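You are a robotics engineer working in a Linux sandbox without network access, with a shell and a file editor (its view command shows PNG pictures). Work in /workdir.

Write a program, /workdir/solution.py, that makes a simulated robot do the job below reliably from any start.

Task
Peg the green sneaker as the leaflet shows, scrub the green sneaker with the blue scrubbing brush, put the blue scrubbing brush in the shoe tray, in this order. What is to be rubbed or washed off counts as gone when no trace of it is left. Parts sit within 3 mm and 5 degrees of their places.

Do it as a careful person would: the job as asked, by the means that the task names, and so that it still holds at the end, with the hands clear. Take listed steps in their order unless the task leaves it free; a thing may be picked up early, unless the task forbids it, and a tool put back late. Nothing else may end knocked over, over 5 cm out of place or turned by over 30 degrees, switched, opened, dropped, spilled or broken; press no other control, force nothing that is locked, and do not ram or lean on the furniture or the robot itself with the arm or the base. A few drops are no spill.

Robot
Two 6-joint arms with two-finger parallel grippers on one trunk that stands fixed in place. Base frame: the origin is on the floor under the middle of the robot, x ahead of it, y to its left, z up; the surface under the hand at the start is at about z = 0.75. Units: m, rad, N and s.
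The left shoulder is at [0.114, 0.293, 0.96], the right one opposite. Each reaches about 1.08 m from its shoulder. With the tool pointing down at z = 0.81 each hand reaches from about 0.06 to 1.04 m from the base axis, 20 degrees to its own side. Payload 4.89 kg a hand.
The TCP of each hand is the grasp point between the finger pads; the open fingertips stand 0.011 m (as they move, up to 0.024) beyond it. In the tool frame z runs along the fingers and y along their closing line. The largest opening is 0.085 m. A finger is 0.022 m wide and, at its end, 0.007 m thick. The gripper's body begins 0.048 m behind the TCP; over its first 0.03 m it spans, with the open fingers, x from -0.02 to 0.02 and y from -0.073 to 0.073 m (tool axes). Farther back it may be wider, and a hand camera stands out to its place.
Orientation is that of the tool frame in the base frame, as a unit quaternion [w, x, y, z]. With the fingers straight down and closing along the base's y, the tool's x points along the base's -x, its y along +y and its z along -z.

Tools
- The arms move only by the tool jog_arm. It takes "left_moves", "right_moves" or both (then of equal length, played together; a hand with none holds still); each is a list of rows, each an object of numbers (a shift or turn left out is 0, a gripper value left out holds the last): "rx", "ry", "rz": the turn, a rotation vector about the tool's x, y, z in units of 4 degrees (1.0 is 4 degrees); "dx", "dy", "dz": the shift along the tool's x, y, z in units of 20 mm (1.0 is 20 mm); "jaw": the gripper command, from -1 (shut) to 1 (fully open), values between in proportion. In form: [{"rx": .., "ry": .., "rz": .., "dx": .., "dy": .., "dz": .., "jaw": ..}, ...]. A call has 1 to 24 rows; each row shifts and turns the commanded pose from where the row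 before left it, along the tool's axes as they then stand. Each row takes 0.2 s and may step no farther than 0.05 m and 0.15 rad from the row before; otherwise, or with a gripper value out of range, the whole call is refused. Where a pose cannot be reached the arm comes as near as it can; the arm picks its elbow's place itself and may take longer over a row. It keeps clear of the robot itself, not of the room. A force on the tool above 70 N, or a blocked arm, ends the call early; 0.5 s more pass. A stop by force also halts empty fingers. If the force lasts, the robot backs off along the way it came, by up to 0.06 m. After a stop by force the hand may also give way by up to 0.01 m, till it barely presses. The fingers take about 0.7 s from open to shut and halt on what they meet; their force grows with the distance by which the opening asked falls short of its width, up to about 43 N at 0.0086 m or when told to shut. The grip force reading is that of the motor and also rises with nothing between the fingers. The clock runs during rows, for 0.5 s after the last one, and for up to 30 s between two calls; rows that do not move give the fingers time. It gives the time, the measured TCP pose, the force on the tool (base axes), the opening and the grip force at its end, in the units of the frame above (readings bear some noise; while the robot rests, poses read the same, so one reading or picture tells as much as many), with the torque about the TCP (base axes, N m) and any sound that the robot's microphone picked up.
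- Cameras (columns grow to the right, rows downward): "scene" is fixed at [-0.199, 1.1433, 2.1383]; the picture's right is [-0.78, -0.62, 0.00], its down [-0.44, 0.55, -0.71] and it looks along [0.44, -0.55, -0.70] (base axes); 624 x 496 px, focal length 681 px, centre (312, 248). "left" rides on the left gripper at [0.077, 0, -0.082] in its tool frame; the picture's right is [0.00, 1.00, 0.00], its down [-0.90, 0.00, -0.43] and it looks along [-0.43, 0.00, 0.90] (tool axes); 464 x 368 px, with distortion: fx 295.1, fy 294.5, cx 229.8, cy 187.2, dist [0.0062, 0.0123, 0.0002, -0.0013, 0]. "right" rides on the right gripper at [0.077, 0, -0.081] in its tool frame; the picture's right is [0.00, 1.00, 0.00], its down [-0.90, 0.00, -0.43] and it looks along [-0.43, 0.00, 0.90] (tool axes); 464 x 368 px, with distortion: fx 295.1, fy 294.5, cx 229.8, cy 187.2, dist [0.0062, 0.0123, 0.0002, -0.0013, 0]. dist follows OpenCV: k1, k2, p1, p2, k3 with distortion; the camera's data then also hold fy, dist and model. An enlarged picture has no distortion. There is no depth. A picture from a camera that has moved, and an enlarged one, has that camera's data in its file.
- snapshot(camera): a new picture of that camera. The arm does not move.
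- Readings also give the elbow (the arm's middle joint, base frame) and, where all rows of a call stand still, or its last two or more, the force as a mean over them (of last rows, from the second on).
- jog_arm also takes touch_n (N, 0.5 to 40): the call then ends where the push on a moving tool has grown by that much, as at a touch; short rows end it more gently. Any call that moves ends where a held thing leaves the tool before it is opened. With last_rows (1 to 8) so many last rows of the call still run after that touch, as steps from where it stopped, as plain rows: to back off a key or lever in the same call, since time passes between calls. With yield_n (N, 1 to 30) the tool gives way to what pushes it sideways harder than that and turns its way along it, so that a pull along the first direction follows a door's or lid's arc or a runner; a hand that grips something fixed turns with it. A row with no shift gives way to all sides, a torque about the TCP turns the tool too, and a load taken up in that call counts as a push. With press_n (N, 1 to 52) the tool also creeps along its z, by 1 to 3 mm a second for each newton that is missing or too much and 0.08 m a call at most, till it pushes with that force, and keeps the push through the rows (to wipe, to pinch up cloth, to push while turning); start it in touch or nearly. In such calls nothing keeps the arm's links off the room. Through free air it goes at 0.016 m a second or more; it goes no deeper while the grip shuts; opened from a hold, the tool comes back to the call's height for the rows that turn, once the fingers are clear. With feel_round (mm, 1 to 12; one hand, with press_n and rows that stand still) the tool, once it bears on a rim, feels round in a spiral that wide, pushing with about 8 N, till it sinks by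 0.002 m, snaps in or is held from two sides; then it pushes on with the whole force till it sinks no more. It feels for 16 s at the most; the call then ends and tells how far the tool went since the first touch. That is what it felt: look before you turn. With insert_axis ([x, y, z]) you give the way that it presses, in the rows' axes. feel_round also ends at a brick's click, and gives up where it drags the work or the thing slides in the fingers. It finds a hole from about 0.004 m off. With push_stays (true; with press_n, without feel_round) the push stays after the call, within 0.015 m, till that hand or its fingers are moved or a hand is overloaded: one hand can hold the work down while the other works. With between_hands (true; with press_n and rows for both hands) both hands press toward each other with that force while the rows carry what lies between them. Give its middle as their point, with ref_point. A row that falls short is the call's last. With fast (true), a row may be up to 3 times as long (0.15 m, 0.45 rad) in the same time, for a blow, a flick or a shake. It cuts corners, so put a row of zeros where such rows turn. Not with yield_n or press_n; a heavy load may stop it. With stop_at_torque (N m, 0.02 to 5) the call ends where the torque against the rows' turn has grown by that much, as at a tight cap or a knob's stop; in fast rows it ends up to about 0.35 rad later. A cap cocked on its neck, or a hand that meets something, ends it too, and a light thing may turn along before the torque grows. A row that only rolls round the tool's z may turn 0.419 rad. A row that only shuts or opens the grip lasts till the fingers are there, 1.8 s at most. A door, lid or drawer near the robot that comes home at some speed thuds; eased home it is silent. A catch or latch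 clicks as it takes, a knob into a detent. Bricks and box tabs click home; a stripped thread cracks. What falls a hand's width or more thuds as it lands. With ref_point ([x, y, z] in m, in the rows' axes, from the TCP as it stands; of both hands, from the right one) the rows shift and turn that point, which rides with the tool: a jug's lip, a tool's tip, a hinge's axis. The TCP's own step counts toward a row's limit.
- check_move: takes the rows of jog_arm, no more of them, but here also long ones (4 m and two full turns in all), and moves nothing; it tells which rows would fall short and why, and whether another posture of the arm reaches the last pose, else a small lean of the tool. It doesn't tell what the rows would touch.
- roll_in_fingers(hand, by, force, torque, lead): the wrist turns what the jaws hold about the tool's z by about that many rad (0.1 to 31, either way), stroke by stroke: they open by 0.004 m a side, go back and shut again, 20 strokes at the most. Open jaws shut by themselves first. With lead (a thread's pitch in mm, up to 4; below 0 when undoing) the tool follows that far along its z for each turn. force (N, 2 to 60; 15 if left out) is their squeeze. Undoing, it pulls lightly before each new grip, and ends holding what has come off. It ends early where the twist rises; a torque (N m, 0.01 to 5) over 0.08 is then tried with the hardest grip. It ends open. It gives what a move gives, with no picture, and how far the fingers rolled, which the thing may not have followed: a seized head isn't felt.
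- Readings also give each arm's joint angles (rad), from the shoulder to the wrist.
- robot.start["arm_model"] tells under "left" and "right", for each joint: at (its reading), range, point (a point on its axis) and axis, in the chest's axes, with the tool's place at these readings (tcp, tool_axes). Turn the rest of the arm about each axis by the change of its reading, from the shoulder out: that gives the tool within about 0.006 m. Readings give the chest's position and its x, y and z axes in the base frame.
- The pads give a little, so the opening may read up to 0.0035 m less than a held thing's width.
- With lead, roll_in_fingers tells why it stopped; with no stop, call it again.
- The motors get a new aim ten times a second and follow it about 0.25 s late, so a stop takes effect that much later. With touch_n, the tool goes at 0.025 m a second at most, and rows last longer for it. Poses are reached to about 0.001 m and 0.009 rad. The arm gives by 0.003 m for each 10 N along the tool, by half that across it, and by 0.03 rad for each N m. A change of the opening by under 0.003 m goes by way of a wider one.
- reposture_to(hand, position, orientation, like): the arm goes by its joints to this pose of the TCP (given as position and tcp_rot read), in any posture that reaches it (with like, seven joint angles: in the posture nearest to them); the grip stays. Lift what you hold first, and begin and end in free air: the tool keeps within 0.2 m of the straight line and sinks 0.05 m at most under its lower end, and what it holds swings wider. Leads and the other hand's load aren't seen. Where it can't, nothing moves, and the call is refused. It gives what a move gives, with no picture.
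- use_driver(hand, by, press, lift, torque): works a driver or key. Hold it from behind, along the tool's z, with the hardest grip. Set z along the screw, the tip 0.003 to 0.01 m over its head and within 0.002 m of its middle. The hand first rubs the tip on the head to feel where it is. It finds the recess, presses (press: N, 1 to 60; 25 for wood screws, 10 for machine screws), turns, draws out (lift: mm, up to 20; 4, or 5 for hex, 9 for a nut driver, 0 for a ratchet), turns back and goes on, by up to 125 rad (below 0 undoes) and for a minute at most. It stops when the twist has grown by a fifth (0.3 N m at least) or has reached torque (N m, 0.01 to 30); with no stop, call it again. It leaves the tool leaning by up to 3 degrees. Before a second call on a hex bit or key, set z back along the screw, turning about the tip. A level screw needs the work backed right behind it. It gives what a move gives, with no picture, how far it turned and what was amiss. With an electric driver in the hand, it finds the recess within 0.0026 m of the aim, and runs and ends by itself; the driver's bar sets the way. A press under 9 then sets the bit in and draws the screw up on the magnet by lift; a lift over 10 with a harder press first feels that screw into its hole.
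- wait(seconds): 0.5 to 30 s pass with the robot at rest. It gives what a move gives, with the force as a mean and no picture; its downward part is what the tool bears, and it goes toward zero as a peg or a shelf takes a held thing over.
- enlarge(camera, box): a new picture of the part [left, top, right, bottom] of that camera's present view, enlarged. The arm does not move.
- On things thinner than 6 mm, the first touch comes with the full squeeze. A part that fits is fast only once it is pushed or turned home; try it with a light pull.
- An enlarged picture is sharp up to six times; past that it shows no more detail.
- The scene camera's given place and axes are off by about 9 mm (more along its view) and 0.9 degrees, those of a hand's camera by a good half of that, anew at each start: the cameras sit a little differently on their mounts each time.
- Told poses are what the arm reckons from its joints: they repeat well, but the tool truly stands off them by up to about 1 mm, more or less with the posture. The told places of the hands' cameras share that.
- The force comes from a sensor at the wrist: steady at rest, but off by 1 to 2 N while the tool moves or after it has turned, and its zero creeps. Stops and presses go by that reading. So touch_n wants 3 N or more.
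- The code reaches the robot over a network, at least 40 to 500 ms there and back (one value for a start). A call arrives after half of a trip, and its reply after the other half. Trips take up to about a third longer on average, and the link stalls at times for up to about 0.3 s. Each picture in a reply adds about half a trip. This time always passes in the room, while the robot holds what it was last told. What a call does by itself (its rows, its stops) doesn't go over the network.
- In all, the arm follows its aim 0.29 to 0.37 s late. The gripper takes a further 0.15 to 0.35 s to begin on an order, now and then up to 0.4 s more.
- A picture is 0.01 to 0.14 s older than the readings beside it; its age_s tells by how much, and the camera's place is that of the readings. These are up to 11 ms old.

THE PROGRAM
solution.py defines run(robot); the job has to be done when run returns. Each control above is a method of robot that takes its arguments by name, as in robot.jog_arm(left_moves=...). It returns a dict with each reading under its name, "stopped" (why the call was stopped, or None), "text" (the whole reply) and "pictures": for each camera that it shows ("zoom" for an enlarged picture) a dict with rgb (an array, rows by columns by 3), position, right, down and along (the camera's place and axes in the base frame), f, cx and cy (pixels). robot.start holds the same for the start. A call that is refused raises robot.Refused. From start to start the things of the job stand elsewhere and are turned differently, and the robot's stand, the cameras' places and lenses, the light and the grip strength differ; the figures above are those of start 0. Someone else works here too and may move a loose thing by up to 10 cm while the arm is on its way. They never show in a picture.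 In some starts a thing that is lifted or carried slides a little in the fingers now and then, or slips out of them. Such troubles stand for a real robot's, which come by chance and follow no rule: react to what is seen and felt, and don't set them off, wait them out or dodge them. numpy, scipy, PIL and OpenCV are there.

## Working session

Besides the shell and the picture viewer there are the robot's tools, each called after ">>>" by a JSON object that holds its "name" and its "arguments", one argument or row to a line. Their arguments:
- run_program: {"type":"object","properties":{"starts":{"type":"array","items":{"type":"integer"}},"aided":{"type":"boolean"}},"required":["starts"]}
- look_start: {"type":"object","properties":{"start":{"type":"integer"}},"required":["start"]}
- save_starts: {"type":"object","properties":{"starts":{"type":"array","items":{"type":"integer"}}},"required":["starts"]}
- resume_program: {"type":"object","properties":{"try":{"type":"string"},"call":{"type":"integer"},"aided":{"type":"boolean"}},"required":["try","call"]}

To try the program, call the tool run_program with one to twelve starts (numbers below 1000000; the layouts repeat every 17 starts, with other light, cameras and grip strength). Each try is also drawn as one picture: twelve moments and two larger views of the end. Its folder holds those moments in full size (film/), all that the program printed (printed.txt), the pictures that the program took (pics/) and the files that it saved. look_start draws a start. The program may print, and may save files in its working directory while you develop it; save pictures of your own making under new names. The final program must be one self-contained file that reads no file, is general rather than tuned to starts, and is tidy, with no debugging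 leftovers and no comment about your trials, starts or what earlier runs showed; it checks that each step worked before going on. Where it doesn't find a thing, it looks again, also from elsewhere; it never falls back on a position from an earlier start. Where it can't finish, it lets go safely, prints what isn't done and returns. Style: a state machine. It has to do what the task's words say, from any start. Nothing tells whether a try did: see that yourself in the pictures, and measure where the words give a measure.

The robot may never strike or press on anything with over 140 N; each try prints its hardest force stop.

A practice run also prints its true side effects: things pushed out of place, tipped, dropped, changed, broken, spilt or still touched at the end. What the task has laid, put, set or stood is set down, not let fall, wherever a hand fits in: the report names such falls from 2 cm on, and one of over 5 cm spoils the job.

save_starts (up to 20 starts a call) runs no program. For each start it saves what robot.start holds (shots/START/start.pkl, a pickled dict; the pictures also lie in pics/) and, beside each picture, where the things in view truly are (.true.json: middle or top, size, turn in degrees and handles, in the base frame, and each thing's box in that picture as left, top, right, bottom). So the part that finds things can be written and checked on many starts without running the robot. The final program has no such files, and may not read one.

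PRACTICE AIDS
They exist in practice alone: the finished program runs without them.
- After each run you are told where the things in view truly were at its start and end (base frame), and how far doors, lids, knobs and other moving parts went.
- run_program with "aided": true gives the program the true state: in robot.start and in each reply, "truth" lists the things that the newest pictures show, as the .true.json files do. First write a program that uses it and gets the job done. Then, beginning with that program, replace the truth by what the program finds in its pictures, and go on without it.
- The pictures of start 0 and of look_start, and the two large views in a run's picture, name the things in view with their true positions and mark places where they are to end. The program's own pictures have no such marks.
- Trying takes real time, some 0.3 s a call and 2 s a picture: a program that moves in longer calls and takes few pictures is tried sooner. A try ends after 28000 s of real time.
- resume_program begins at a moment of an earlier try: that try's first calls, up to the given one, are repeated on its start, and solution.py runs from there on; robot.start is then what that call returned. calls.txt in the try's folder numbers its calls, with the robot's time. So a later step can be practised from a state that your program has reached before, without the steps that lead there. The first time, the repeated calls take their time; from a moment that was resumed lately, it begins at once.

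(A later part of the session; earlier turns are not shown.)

>>> {"name": "run_program", "arguments": {
  "starts": [127,128,129,130,131,132,133,134]
}}

```text
start 127: the program ran to its end; ended at 869 s after 486 calls; force stops 3, the hardest at 75 N; side effects: scrub brush on the floor; scrub brush was dropped, not set down; picture: runs/054_start127/film.png
truly, at the start (base frame, m): scrubbing cradle middle [0.615, 0.065, 0.779], turned -90.0 degrees; rest bar middle [0.781, 0.17, 0.763], turned 0.0 degrees; rest bar middle [0.835, 0.17, 0.763], turned 0.0 degrees; holding peg middle [0.887, 0.235, 0.802], turned -90.0 degrees; holding peg middle [0.887, 0.17, 0.802], turned -90.0 degrees; holding peg middle [0.887, 0.105, 0.802], turned -90.0 degrees; green sneaker middle [0.66, 0.396, 0.804], turned 0.0 degrees; blue scrubbing brush middle [0.589, -0.453, 0.765], turned -111.0 degrees; new stud middle [0.578, 0.573, 0.776], turned -90.0 degrees; new stud middle [0.632, 0.573, 0.776], turned -90.0 degrees; shoe tray middle [0.66, 0.395, 0.756], turned -90.0 degrees; new stud middle [0.578, 0.627, 0.776], turned -90.0 degrees; stud block middle [0.605, 0.6, 0.759], turned -90.0 degrees; new stud middle [0.632, 0.627, 0.776], turned -90.0 degrees
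truly, at the end (base frame, m): scrubbing cradle middle [0.615, 0.065, 0.779], turned -90.0 degrees; rest bar middle [0.615, 0.014, 0.763], turned 91.0 degrees; holding peg middle [0.66, 0.061, 0.801], turned 47.0 degrees; holding peg middle [0.56, -0.099, 0.8], turned -54.0 degrees; holding peg middle [0.593, 0.228, 0.8], turned 114.0 degrees; green sneaker middle [0.61, 0.064, 0.822], turned -91.0 degrees; blue scrubbing brush middle [-0.105, -0.437, 0.018], turned 59.0 degrees; shoe tray top [0.66, 0.39, 0.754], turned -88.0 degrees; new stud middle [0.578, 0.573, 0.776], turned -90.0 degrees; shoe tray middle [0.66, 0.39, 0.756], turned -88.0 degrees; new stud middle [0.578, 0.627, 0.776], turned -90.0 degrees; stud block middle [0.605, 0.6, 0.759], turned -90.0 degrees
truly, parts that move: soap pump slides from 0 (shut) to 10 (open) mm: -0 at the start, -0 to -0 on the way, -0 at the end; white cleaner spray button slides from 0 (shut) to 4 (open) mm: -0 at the start, -0 to -0 on the way, -0 at the end
Setback in take_bar: the left hand lost what it held
Setback in set_peg: the left hand lost what it held
Setback in set_peg: the left hand lost what it held
Setback in stand_peg: the thing is no longer where it was seen
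Setback in hand_over: the right hand lost what it held
Setback in retrieve_brush: the right hand shut to 0 mm, not on the thing
Setback in scrub: the left hand lost what it held
Setback in retrieve_brush: what has fallen wasn't seen
Setback in retrieve_brush: stopped in row 13 (left hand): the force on the tool passed its limit at 70 N (the readings are from after the stop); the commanded pose is now the measured one
Setback in retrieve_brush: stopped in row 13 (left hand): the force on the tool passed its limit at 70 N (the readings are from after the stop); the commanded pose is now the measured one
Setback in retrieve_brush: something is in the left hand's way
Setback in retrieve_brush: what has fallen wasn't seen
Setback in retrieve_brush: stopped in row 3 (left hand): the force on the tool passed its limit at 75 N (the readings are from after the stop); the commanded pose is now the measured one
Not done: scrubbing the sneaker; putting the brush in the tray

start 128: the program ran to its end; ended at 744 s after 396 calls; force stops 0; side effects: none; picture: runs/054_start128/film.png
truly, at the start (base frame, m): scrubbing cradle middle [0.551, 0.167, 0.779], turned -90.0 degrees; rest bar middle [0.727, 0.246, 0.763], turned -176.0 degrees; rest bar middle [0.795, 0.27, 0.763], turned 1.0 degrees; holding peg middle [0.847, 0.336, 0.802], turned -89.0 degrees; holding peg middle [0.847, 0.271, 0.802], turned -89.0 degrees; holding peg middle [0.848, 0.206, 0.802], turned -89.0 degrees; green sneaker middle [0.593, 0.52, 0.804], turned -1.0 degrees; blue scrubbing brush middle [0.539, -0.353, 0.765], turned -111.0 degrees; worn stud middle [0.543, 0.863, 0.91], turned -90.0 degrees; new stud middle [0.528, 0.673, 0.776], turned -90.0 degrees; worn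 stud middle [0.593, 0.863, 0.91], turned -90.0 degrees; new stud middle [0.528, 0.727, 0.776], turned -90.0 degrees; new stud middle [0.582, 0.673, 0.776], turned -90.0 degrees; stud block middle [0.555, 0.7, 0.759], turned -90.0 degrees; new stud middle [0.582, 0.727, 0.776], turned -90.0 degrees; shoe tray middle [0.593, 0.519, 0.756], turned -91.0 degrees
truly, at the end (base frame, m): scrubbing cradle middle [0.551, 0.196, 0.779], turned -90.0 degrees; rest bar middle [0.551, 0.144, 0.763], turned -90.0 degrees; rest bar middle [0.551, 0.295, 0.763], turned 90.0 degrees; holding peg middle [0.51, -0.136, 0.761], turned -50.0 degrees; holding peg middle [0.847, 0.271, 0.802], turned -89.0 degrees; holding peg middle [0.528, 0.359, 0.8], turned -100.0 degrees; green sneaker middle [0.557, 0.195, 0.822], turned -90.0 degrees; blue scrubbing brush middle [0.539, -0.353, 0.765], turned -111.0 degrees; shoe tray top [0.591, 0.521, 0.754], turned -91.0 degrees; new stud middle [0.528, 0.673, 0.776], turned -90.0 degrees; new stud middle [0.528, 0.727, 0.776], turned -90.0 degrees; new stud middle [0.582, 0.673, 0.776], turned -90.0 degrees; stud block middle [0.555, 0.7, 0.759], turned -90.0 degrees; new stud middle [0.582, 0.727, 0.776], turned -90.0 degrees; shoe tray middle [0.591, 0.521, 0.756], turned -91.0 degrees
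truly, parts that move: soap pump slides from 0 (shut) to 10 (open) mm: -0 at the start, -0 to -0 on the way, -0 at the end; white cleaner spray button slides from 0 (shut) to 4 (open) mm: -0 at the start, -0 to -0 on the way, -0 at the end
Setback in set_peg: the left hand lost what it held
Setback in set_peg: the left hand lost what it held
Setback in retrieve_peg: the left hand met something on its way down
Setback in retrieve_peg: the left hand met something on its way down
Setback in retrieve_peg: the left hand met something on its way down
Setback in retrieve_peg: the left hand met something on its way down
Setback in retrieve_peg: something is in the left hand's way
Setback in retrieve_peg: the left hand met something on its way down
Setback in retrieve_peg: the left hand met something on its way down
Not done: pegging the sneaker; scrubbing the sneaker; putting the brush in the tray

start 129: the program ran to its end; ended at 563 s after 345 calls; force stops 0; side effects: scrub brush was dropped, not set down; blue scrubbing brush was let fall 10 cm into its place; picture: runs/054_start129/film.png
truly, at the start (base frame, m): scrubbing cradle middle [0.665, 0.015, 0.779], turned -90.0 degrees; rest bar middle [0.83, 0.124, 0.763], turned 0.0 degrees; rest bar middle [0.884, 0.124, 0.763], turned 0.0 degrees; holding peg middle [0.936, 0.189, 0.802], turned -90.0 degrees; holding peg middle [0.936, 0.124, 0.802], turned -90.0 degrees; holding peg middle [0.936, 0.059, 0.802], turned -90.0 degrees; green sneaker middle [0.71, 0.346, 0.804], turned 0.0 degrees; blue scrubbing brush middle [0.615, -0.48, 0.765], turned -100.0 degrees; new stud middle [0.628, 0.523, 0.776], turned -90.0 degrees; new stud middle [0.682, 0.523, 0.776], turned -90.0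 degrees; shoe tray middle [0.71, 0.345, 0.756], turned -90.0 degrees; new stud middle [0.628, 0.577, 0.776], turned -90.0 degrees; stud block middle [0.655, 0.55, 0.759], turned -90.0 degrees; worn stud middle [0.643, 0.713, 0.91], turned -90.0 degrees; new stud middle [0.682, 0.577, 0.776], turned -90.0 degrees; worn stud middle [0.693, 0.713, 0.91], turned -90.0 degrees
truly, at the end (base frame, m): scrubbing cradle middle [0.665, 0.015, 0.779], turned -90.0 degrees; rest bar middle [0.665, -0.036, 0.763], turned 90.0 degrees; holding peg middle [0.71, 0.01, 0.801], turned 47.0 degrees; holding peg middle [0.61, -0.149, 0.8], turned 3.0 degrees; holding peg middle [0.642, 0.178, 0.8], turned 120.0 degrees; green sneaker middle [0.663, 0.015, 0.822], turned -90.0 degrees; blue scrubbing brush middle [0.608, -0.495, 0.765], turned -100.0 degrees; shoe tray top [0.709, 0.347, 0.754], turned -90.0 degrees; new stud middle [0.628, 0.523, 0.776], turned -90.0 degrees; new stud middle [0.682, 0.523, 0.776], turned -90.0 degrees; shoe tray middle [0.709, 0.347, 0.756], turned -90.0 degrees; new stud middle [0.628, 0.577, 0.776], turned -90.0 degrees; stud block middle [0.655, 0.55, 0.759], turned -90.0 degrees; worn stud middle [0.643, 0.713, 0.91], turned -90.0 degrees; new stud middle [0.682, 0.577, 0.776], turned -90.0 degrees; worn stud middle [0.693, 0.713, 0.91], turned -90.0 degrees
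truly, parts that move: soap pump slides from 0 (shut) to 10 (open) mm: -0 at the start, -0 to -0 on the way, -0 at the end; white cleaner spray button slides from 0 (shut) to 4 (open) mm: -0 at the start, -0 to -0 on the way, -0 at the end
Setback in set_peg: the left hand lost what it held
Setback in set_peg: the left hand lost what it held
Setback in hand_over: the right hand lost what it held
Setback in retrieve_brush: what has fallen wasn't seen
Setback in retrieve_brush: the right hand shut to 0 mm, not on the thing
Setback in retrieve_brush: the right hand shut to 0 mm, not on the thing
Setback in retrieve_brush: the right hand shut to 0 mm, not on the thing
Setback in retrieve_brush: the right hand shut to 0 mm, not on the thing
Setback in retrieve_brush: the right hand shut to 0 mm, not on the thing
Setback in retrieve_brush: the right hand shut to 0 mm, not on the thing
Not done: scrubbing the sneaker; putting the brush in the tray

start 130: the program ran to its end; ended at 975 s after 543 calls; force stops 0; side effects: scrub brush on the floor; scrub brush was dropped, not set down; picture: runs/054_start130/film.png
truly, at the start (base frame, m): scrubbing cradle middle [0.588, 0.075, 0.779], turned -90.0 degrees; rest bar middle [0.769, 0.173, 0.763], turned -3.0 degrees; rest bar middle [0.823, 0.17, 0.763], turned -3.0 degrees; holding peg middle [0.878, 0.232, 0.802], turned -93.0 degrees; holding peg middle [0.875, 0.167, 0.802], turned -93.0 degrees; holding peg middle [0.871, 0.102, 0.802], turned -93.0 degrees; green sneaker middle [0.651, 0.402, 0.804], turned 180.0 degrees; blue scrubbing brush middle [0.595, -0.424, 0.765], turned -86.0 degrees; shoe tray top [0.651, 0.402, 0.754], turned 90.0 degrees; worn stud middle [0.593, 0.763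, 0.91], turned -90.0 degrees; worn stud middle [0.643, 0.763, 0.91], turned -90.0 degrees; worn stud middle [0.592, 0.819, 0.91], turned -90.0 degrees; worn stud middle [0.648, 0.819, 0.91], turned -90.0 degrees; new stud middle [0.578, 0.573, 0.776], turned -90.0 degrees; new stud middle [0.578, 0.627, 0.776], turned -90.0 degrees; new stud middle [0.632, 0.573, 0.776], turned -90.0 degrees
truly, at the end (base frame, m): scrubbing cradle middle [0.588, 0.075, 0.779], turned -90.0 degrees; rest bar middle [0.588, 0.024, 0.763], turned 90.0 degrees; rest bar middle [0.587, 0.175, 0.763], turned 89.0 degrees; holding peg middle [0.633, 0.071, 0.801], turned 42.0 degrees; holding peg middle [0.533, -0.088, 0.8], turned 146.0 degrees; holding peg middle [0.565, 0.238, 0.8], turned 101.0 degrees; green sneaker middle [0.583, 0.075, 0.822], turned -91.0 degrees; shoe tray top [0.652, 0.401, 0.754], turned 90.0 degrees; new stud middle [0.578, 0.573, 0.776], turned -90.0 degrees; new stud middle [0.578, 0.627, 0.776], turned -90.0 degrees; new stud middle [0.632, 0.573, 0.776], turned -90.0 degrees; stud block middle [0.605, 0.6, 0.759], turned -90.0 degrees; rugby boot middle [0.619, 0.842, 0.859], turned -90.0 degrees; shoe tray middle [0.652, 0.401, 0.756], turned 90.0 degrees
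truly, parts that move: soap pump slides from 0 (shut) to 10 (open) mm: -0 at the start, -0 to -0 on the way, -0 at the end; white cleaner spray button slides from 0 (shut) to 4 (open) mm: -0 at the start, -0 to -0 on the way, -0 at the end
Setback in set_bar: the left hand lost what it held
Setback in set_peg: the left hand lost what it held
Setback in stand_peg: the thing is no longer where it was seen
Setback in set_peg: the left hand lost what it held
Setback in hand_over: the right hand lost what it held
Setback in retrieve_brush: the right hand shut to 0 mm, not on the thing
Setback in retrieve_brush: the right hand shut to 0 mm, not on the thing
Setback in scrub: the left hand lost what it held
Setback in retrieve_brush: something is in the left hand's way
Setback in retrieve_brush: what has fallen wasn't seen
Setback in retrieve_brush: something is in the left hand's way
Setback in retrieve_brush: what has fallen wasn't seen
Setback in retrieve_brush: something is in the left hand's way
Not done: scrubbing the sneaker; putting the brush in the tray

start 131: the program ran to its end; ended at 794 s after 463 calls; force stops 0; side effects: blue scrubbing brush was let fall 4 cm into its place; picture: runs/054_start131/film.png
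truly, at the start (base frame, m): scrubbing cradle middle [0.557, 0.119, 0.779], turned -88.0 degrees; rest bar middle [0.731, 0.22, 0.763], turned 0.0 degrees; rest bar middle [0.785, 0.22, 0.763], turned 0.0 degrees; holding peg middle [0.837, 0.285, 0.802], turned -90.0 degrees; holding peg middle [0.837, 0.22, 0.802], turned -90.0 degrees; holding peg middle [0.837, 0.155, 0.802], turned -90.0 degrees; green sneaker middle [0.604, 0.448, 0.804], turned 2.0 degrees; blue scrubbing brush middle [0.537, -0.401, 0.765], turned -108.0 degrees; new stud middle [0.528, 0.623, 0.776], turned -90.0 degrees; new stud middle [0.582, 0.623, 0.776], turned -90.0 degrees; new stud middle [0.528, 0.677, 0.776], turned -90.0 degrees; shoe tray middle [0.604, 0.447, 0.756], turned -88.0 degrees
truly, at the end (base frame, m): scrubbing cradle middle [0.557, 0.119, 0.779], turned -88.0 degrees; rest bar middle [0.559, 0.068, 0.763], turned 92.0 degrees; holding peg middle [0.602, 0.116, 0.801], turned 44.0 degrees; holding peg middle [0.508, -0.046, 0.8], turned 58.0 degrees; holding peg middle [0.529, 0.281, 0.8], turned 148.0 degrees; green sneaker middle [0.555, 0.12, 0.822], turned -88.0 degrees; blue scrubbing brush middle [0.524, -0.408, 0.765], turned -93.0 degrees; shoe tray top [0.604, 0.448, 0.754], turned -88.0 degrees; shoe tray middle [0.604, 0.448, 0.756], turned -88.0 degrees
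truly, parts that move: soap pump slides from 0 (shut) to 10 (open) mm: -0 at the start, -0 to -0 on the way, -0 at the end; white cleaner spray button slides from 0 (shut) to 4 (open) mm: -0 at the start, -0 to -0 on the way, -0 at the end
Setback in set_peg: the left hand lost what it held
Setback in set_peg: the left hand lost what it held
Setback in stand_peg: the left hand shut to 0 mm, not on the thing
Setback in hand_over: the right hand lost what it held
Setback in retrieve_brush: the right hand shut to 0 mm, not on the thing
Setback in retrieve_brush: the right hand shut to 0 mm, not on the thing
Setback in retrieve_brush: the right hand shut to 0 mm, not on the thing
Setback in retrieve_brush: the right hand shut to 0 mm, not on the thing
Setback in retrieve_brush: the right hand shut to 0 mm, not on the thing
Setback in retrieve_brush: the right hand shut to 0 mm, not on the thing
Setback in retrieve_brush: the right hand shut to 0 mm, not on the thing
Not done: scrubbing the sneaker; putting the brush in the tray

start 132: the program ran to its end; ended at 551 s after 385 calls; force stops 0; side effects: cradle peg1 on the floor; picture: runs/054_start132/film.png
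truly, at the start (base frame, m): scrubbing cradle middle [0.615, 0.015, 0.779], turned -90.0 degrees; rest bar middle [0.777, 0.12, 0.763], turned -3.0 degrees; rest bar middle [0.831, 0.118, 0.763], turned -3.0 degrees; holding peg middle [0.886, 0.181, 0.802], turned -93.0 degrees; holding peg middle [0.883, 0.116, 0.802], turned -93.0 degrees; holding peg middle [0.88, 0.051, 0.802], turned -93.0 degrees; green sneaker middle [0.652, 0.368, 0.804], turned 1.0 degrees; blue scrubbing brush middle [0.573, -0.48, 0.765], turned -109.0 degrees; new stud middle [0.632, 0.523, 0.776], turned -90.0 degrees; new stud middle [0.578, 0.523, 0.776], turned -90.0 degrees; shoe tray middle [0.653, 0.367, 0.756], turned -89.0 degrees; new stud middle [0.632, 0.577, 0.776], turned -90.0 degrees; new stud middle [0.578, 0.577, 0.776], turned -90.0 degrees; stud block middle [0.605, 0.55, 0.759], turned -90.0 degrees; beige rag middle [0.893, 0.491, 0.764], its own corners [[0.9, 0.516, 0.753], [1.027, 0.497, 0.764], [0.846, 0.352, 0.764], [0.791, 0.575, 0.756]], 60% lying open; rugby boot middle [0.62, 0.792, 0.859], turned -90.0 degrees
truly, at the end (base frame, m): scrubbing cradle middle [0.615, 0.015, 0.779], turned -90.0 degrees; rest bar middle [0.615, -0.036, 0.763], turned 90.0 degrees; holding peg middle [0.886, 0.181, 0.802], turned -92.0 degrees; holding peg middle [0.378, -0.322, 0.011], turned -128.0 degrees; holding peg middle [0.593, 0.178, 0.8], turned 14.0 degrees; green sneaker middle [0.612, 0.015, 0.822], turned -90.0 degrees; blue scrubbing brush middle [0.573, -0.48, 0.765], turned -109.0 degrees; shoe tray top [0.658, 0.373, 0.754], turned -89.0 degrees; new stud middle [0.632, 0.523, 0.776], turned -90.0 degrees; new stud middle [0.578, 0.523, 0.776],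 turned -90.0 degrees; shoe tray middle [0.658, 0.373, 0.756], turned -89.0 degrees; new stud middle [0.632, 0.577, 0.776], turned -90.0 degrees; new stud middle [0.578, 0.577, 0.776], turned -90.0 degrees; stud block middle [0.605, 0.55, 0.759], turned -90.0 degrees; beige rag middle [0.893, 0.491, 0.764], its own corners [[0.9, 0.516, 0.753], [1.027, 0.497, 0.764], [0.846, 0.352, 0.765], [0.791, 0.576, 0.756]], 60% lying open; rugby boot middle [0.62, 0.792, 0.859], turned -90.0 degrees
truly, parts that move: soap pump slides from 0 (shut) to 10 (open) mm: -0 at the start, -0 to -0 on the way, -0 at the end; white cleaner spray button slides from 0 (shut) to 4 (open) mm: -0 at the start, -0 to -0 on the way, -0 at the end
Setback in set_peg: the left hand lost what it held
Setback in set_peg: the left hand lost what it held
Setback in retrieve_peg: the fallen part is out of reach
Setback in retrieve_peg: what has fallen wasn't seen
Setback in retrieve_peg: the fallen part is out of reach
Setback in retrieve_peg: the fallen part is out of reach
Setback in retrieve_peg: what has fallen wasn't seen
Setback in retrieve_peg: the fallen part is out of reach
Setback in retrieve_peg: the fallen part is out of reach
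Not done: pegging the sneaker; scrubbing the sneaker; putting the brush in the tray

start 133: the program ran to its end; ended at 678 s after 404 calls; force stops 0; side effects: none; picture: runs/054_start133/film.png
truly, at the start (base frame, m): scrubbing cradle middle [0.592, 0.016, 0.779], turned -90.0 degrees; rest bar middle [0.754, 0.12, 0.763], turned -1.0 degrees; rest bar middle [0.808, 0.12, 0.763], turned -1.0 degrees; holding peg middle [0.86, 0.184, 0.802], turned -91.0 degrees; holding peg middle [0.86, 0.119, 0.802], turned -91.0 degrees; holding peg middle [0.859, 0.054, 0.802], turned -91.0 degrees; green sneaker middle [0.655, 0.354, 0.804], turned -2.0 degrees; blue scrubbing brush middle [0.589, -0.503, 0.765], turned -111.0 degrees; new stud middle [0.578, 0.523, 0.776], turned -90.0 degrees; shoe tray middle [0.655, 0.354, 0.756], turned -92.0 degrees; new stud middle [0.632, 0.523, 0.776], turned -90.0 degrees; new stud middle [0.578, 0.577, 0.776], turned -90.0 degrees; stud block middle [0.605, 0.55, 0.759], turned -90.0 degrees; new stud middle [0.632, 0.577, 0.776], turned -90.0 degrees; black-bristled shoe brush middle [0.781, -0.081, 0.768], turned -108.0 degrees; brass wire brush middle [0.772, -0.251, 0.76], turned -83.0 degrees
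truly, at the end (base frame, m): scrubbing cradle middle [0.591, 0.016, 0.779], turned -90.0 degrees; rest bar middle [0.592, -0.035, 0.763], turned 90.0 degrees; rest bar middle [0.592, 0.116, 0.763], turned 90.0 degrees; holding peg middle [0.86, 0.184, 0.802], turned -91.0 degrees; holding peg middle [0.86, 0.119, 0.802], turned -91.0 degrees; holding peg middle [0.643, 0.176, 0.765], turned 83.0 degrees; green sneaker middle [0.59, 0.015, 0.822], turned -91.0 degrees; blue scrubbing brush middle [0.589, -0.503, 0.765], turned -111.0 degrees; new stud middle [0.578, 0.523, 0.776], turned -90.0 degrees; shoe tray middle [0.655, 0.355, 0.756], turned -92.0 degrees; new stud middle [0.632, 0.523, 0.776], turned -90.0 degrees; new stud middle [0.578, 0.577, 0.776], turned -90.0 degrees; stud block middle [0.605, 0.55, 0.759], turned -90.0 degrees; new stud middle [0.632, 0.577, 0.776], turned -90.0 degrees; black-bristled shoe brush middle [0.781, -0.081, 0.768], turned -108.0 degrees; brass wire brush middle [0.772, -0.251, 0.76], turned -83.0 degrees
truly, parts that move: soap pump slides from 0 (shut) to 10 (open) mm: -0 at the start, -0 to -0 on the way, -0 at the end
Setback in set_peg: the left hand lost what it held
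Setback in retrieve_peg: the left hand met something on its way down
Setback in retrieve_peg: the left hand met something on its way down
Setback in retrieve_peg: the left hand met something on its way down
Not done: pegging the sneaker; scrubbing the sneaker; putting the brush in the tray

start 134: the program ran to its end; ended at 826 s after 432 calls; force stops 0; side effects: scrub brush on the floor; scrub brush was dropped, not set down; picture: runs/054_start134/film.png
truly, at the start (base frame, m): scrubbing cradle middle [0.665, 0.165, 0.779], turned -90.0 degrees; rest bar middle [0.83, 0.272, 0.763], turned -2.0 degrees; rest bar middle [0.884, 0.27, 0.763], turned -2.0 degrees; holding peg middle [0.938, 0.333, 0.802], turned -92.0 degrees; holding peg middle [0.936, 0.268, 0.802], turned -92.0 degrees; holding peg middle [0.933, 0.203, 0.802], turned -92.0 degrees; green sneaker middle [0.71, 0.504, 0.804], turned 0.0 degrees; blue scrubbing brush middle [0.569, -0.286, 0.765], turned 91.0 degrees; black-bristled shoe brush middle [0.831, 0.07, 0.768], turned -108.0 degrees; new stud middle [0.628, 0.673, 0.776], turned -90.0 degrees; right red sneaker middle [0.785, -0.196, 0.801], turned -41.0 degrees; brass wire brush middle [0.822, -0.101, 0.76], turned -83.0 degrees
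truly, at the end (base frame, m): scrubbing cradle middle [0.665, 0.165, 0.779], turned -90.0 degrees; rest bar middle [0.664, 0.114, 0.763], turned 90.0 degrees; holding peg middle [0.643, 0.328, 0.8], turned 124.0 degrees; holding peg middle [0.71, 0.161, 0.801], turned 51.0 degrees; holding peg middle [0.61, 0.001, 0.8], turned 14.0 degrees; green sneaker middle [0.658, 0.166, 0.822], turned -91.0 degrees; shoe tray top [0.709, 0.504, 0.754], turned -90.0 degrees; black-bristled shoe brush middle [0.831, 0.07, 0.768], turned -108.0 degrees; new stud middle [0.628, 0.673, 0.776], turned -90.0 degrees; right red sneaker middle [0.785, -0.196, 0.801], turned -41.0 degrees; brass wire brush middle [0.822, -0.101, 0.76], turned -83.0 degrees
truly, parts that move: soap pump slides from 0 (shut) to 10 (open) mm: -0 at the start, -0 to -0 on the way, -0 at the end; white cleaner spray button slides from 0 (shut) to 4 (open) mm: -0 at the start, -0 to -0 on the way, -0 at the end
Setback in take_bar: the left hand met something on its way down
Setback in take_bar: the left hand met something on its way down
Setback in take_bar: the left hand met something on its way down
Setback in set_peg: the left hand lost what it held
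Setback in set_peg: the left hand lost what it held
Setback in hand_over: the right hand lost what it held
Setback in scrub: the left hand lost what it held
Setback in retrieve_brush: something is in the left hand's way
Setback in retrieve_brush: what has fallen wasn't seen
Setback in retrieve_brush: something is in the left hand's way
Setback in retrieve_brush: something is in the left hand's way
Setback in retrieve_brush: something is in the left hand's way
Setback in retrieve_brush: something is in the left hand's way
Setback in retrieve_brush: something is in the left hand's way
Not done: scrubbing the sneaker; putting the brush in the tray
```

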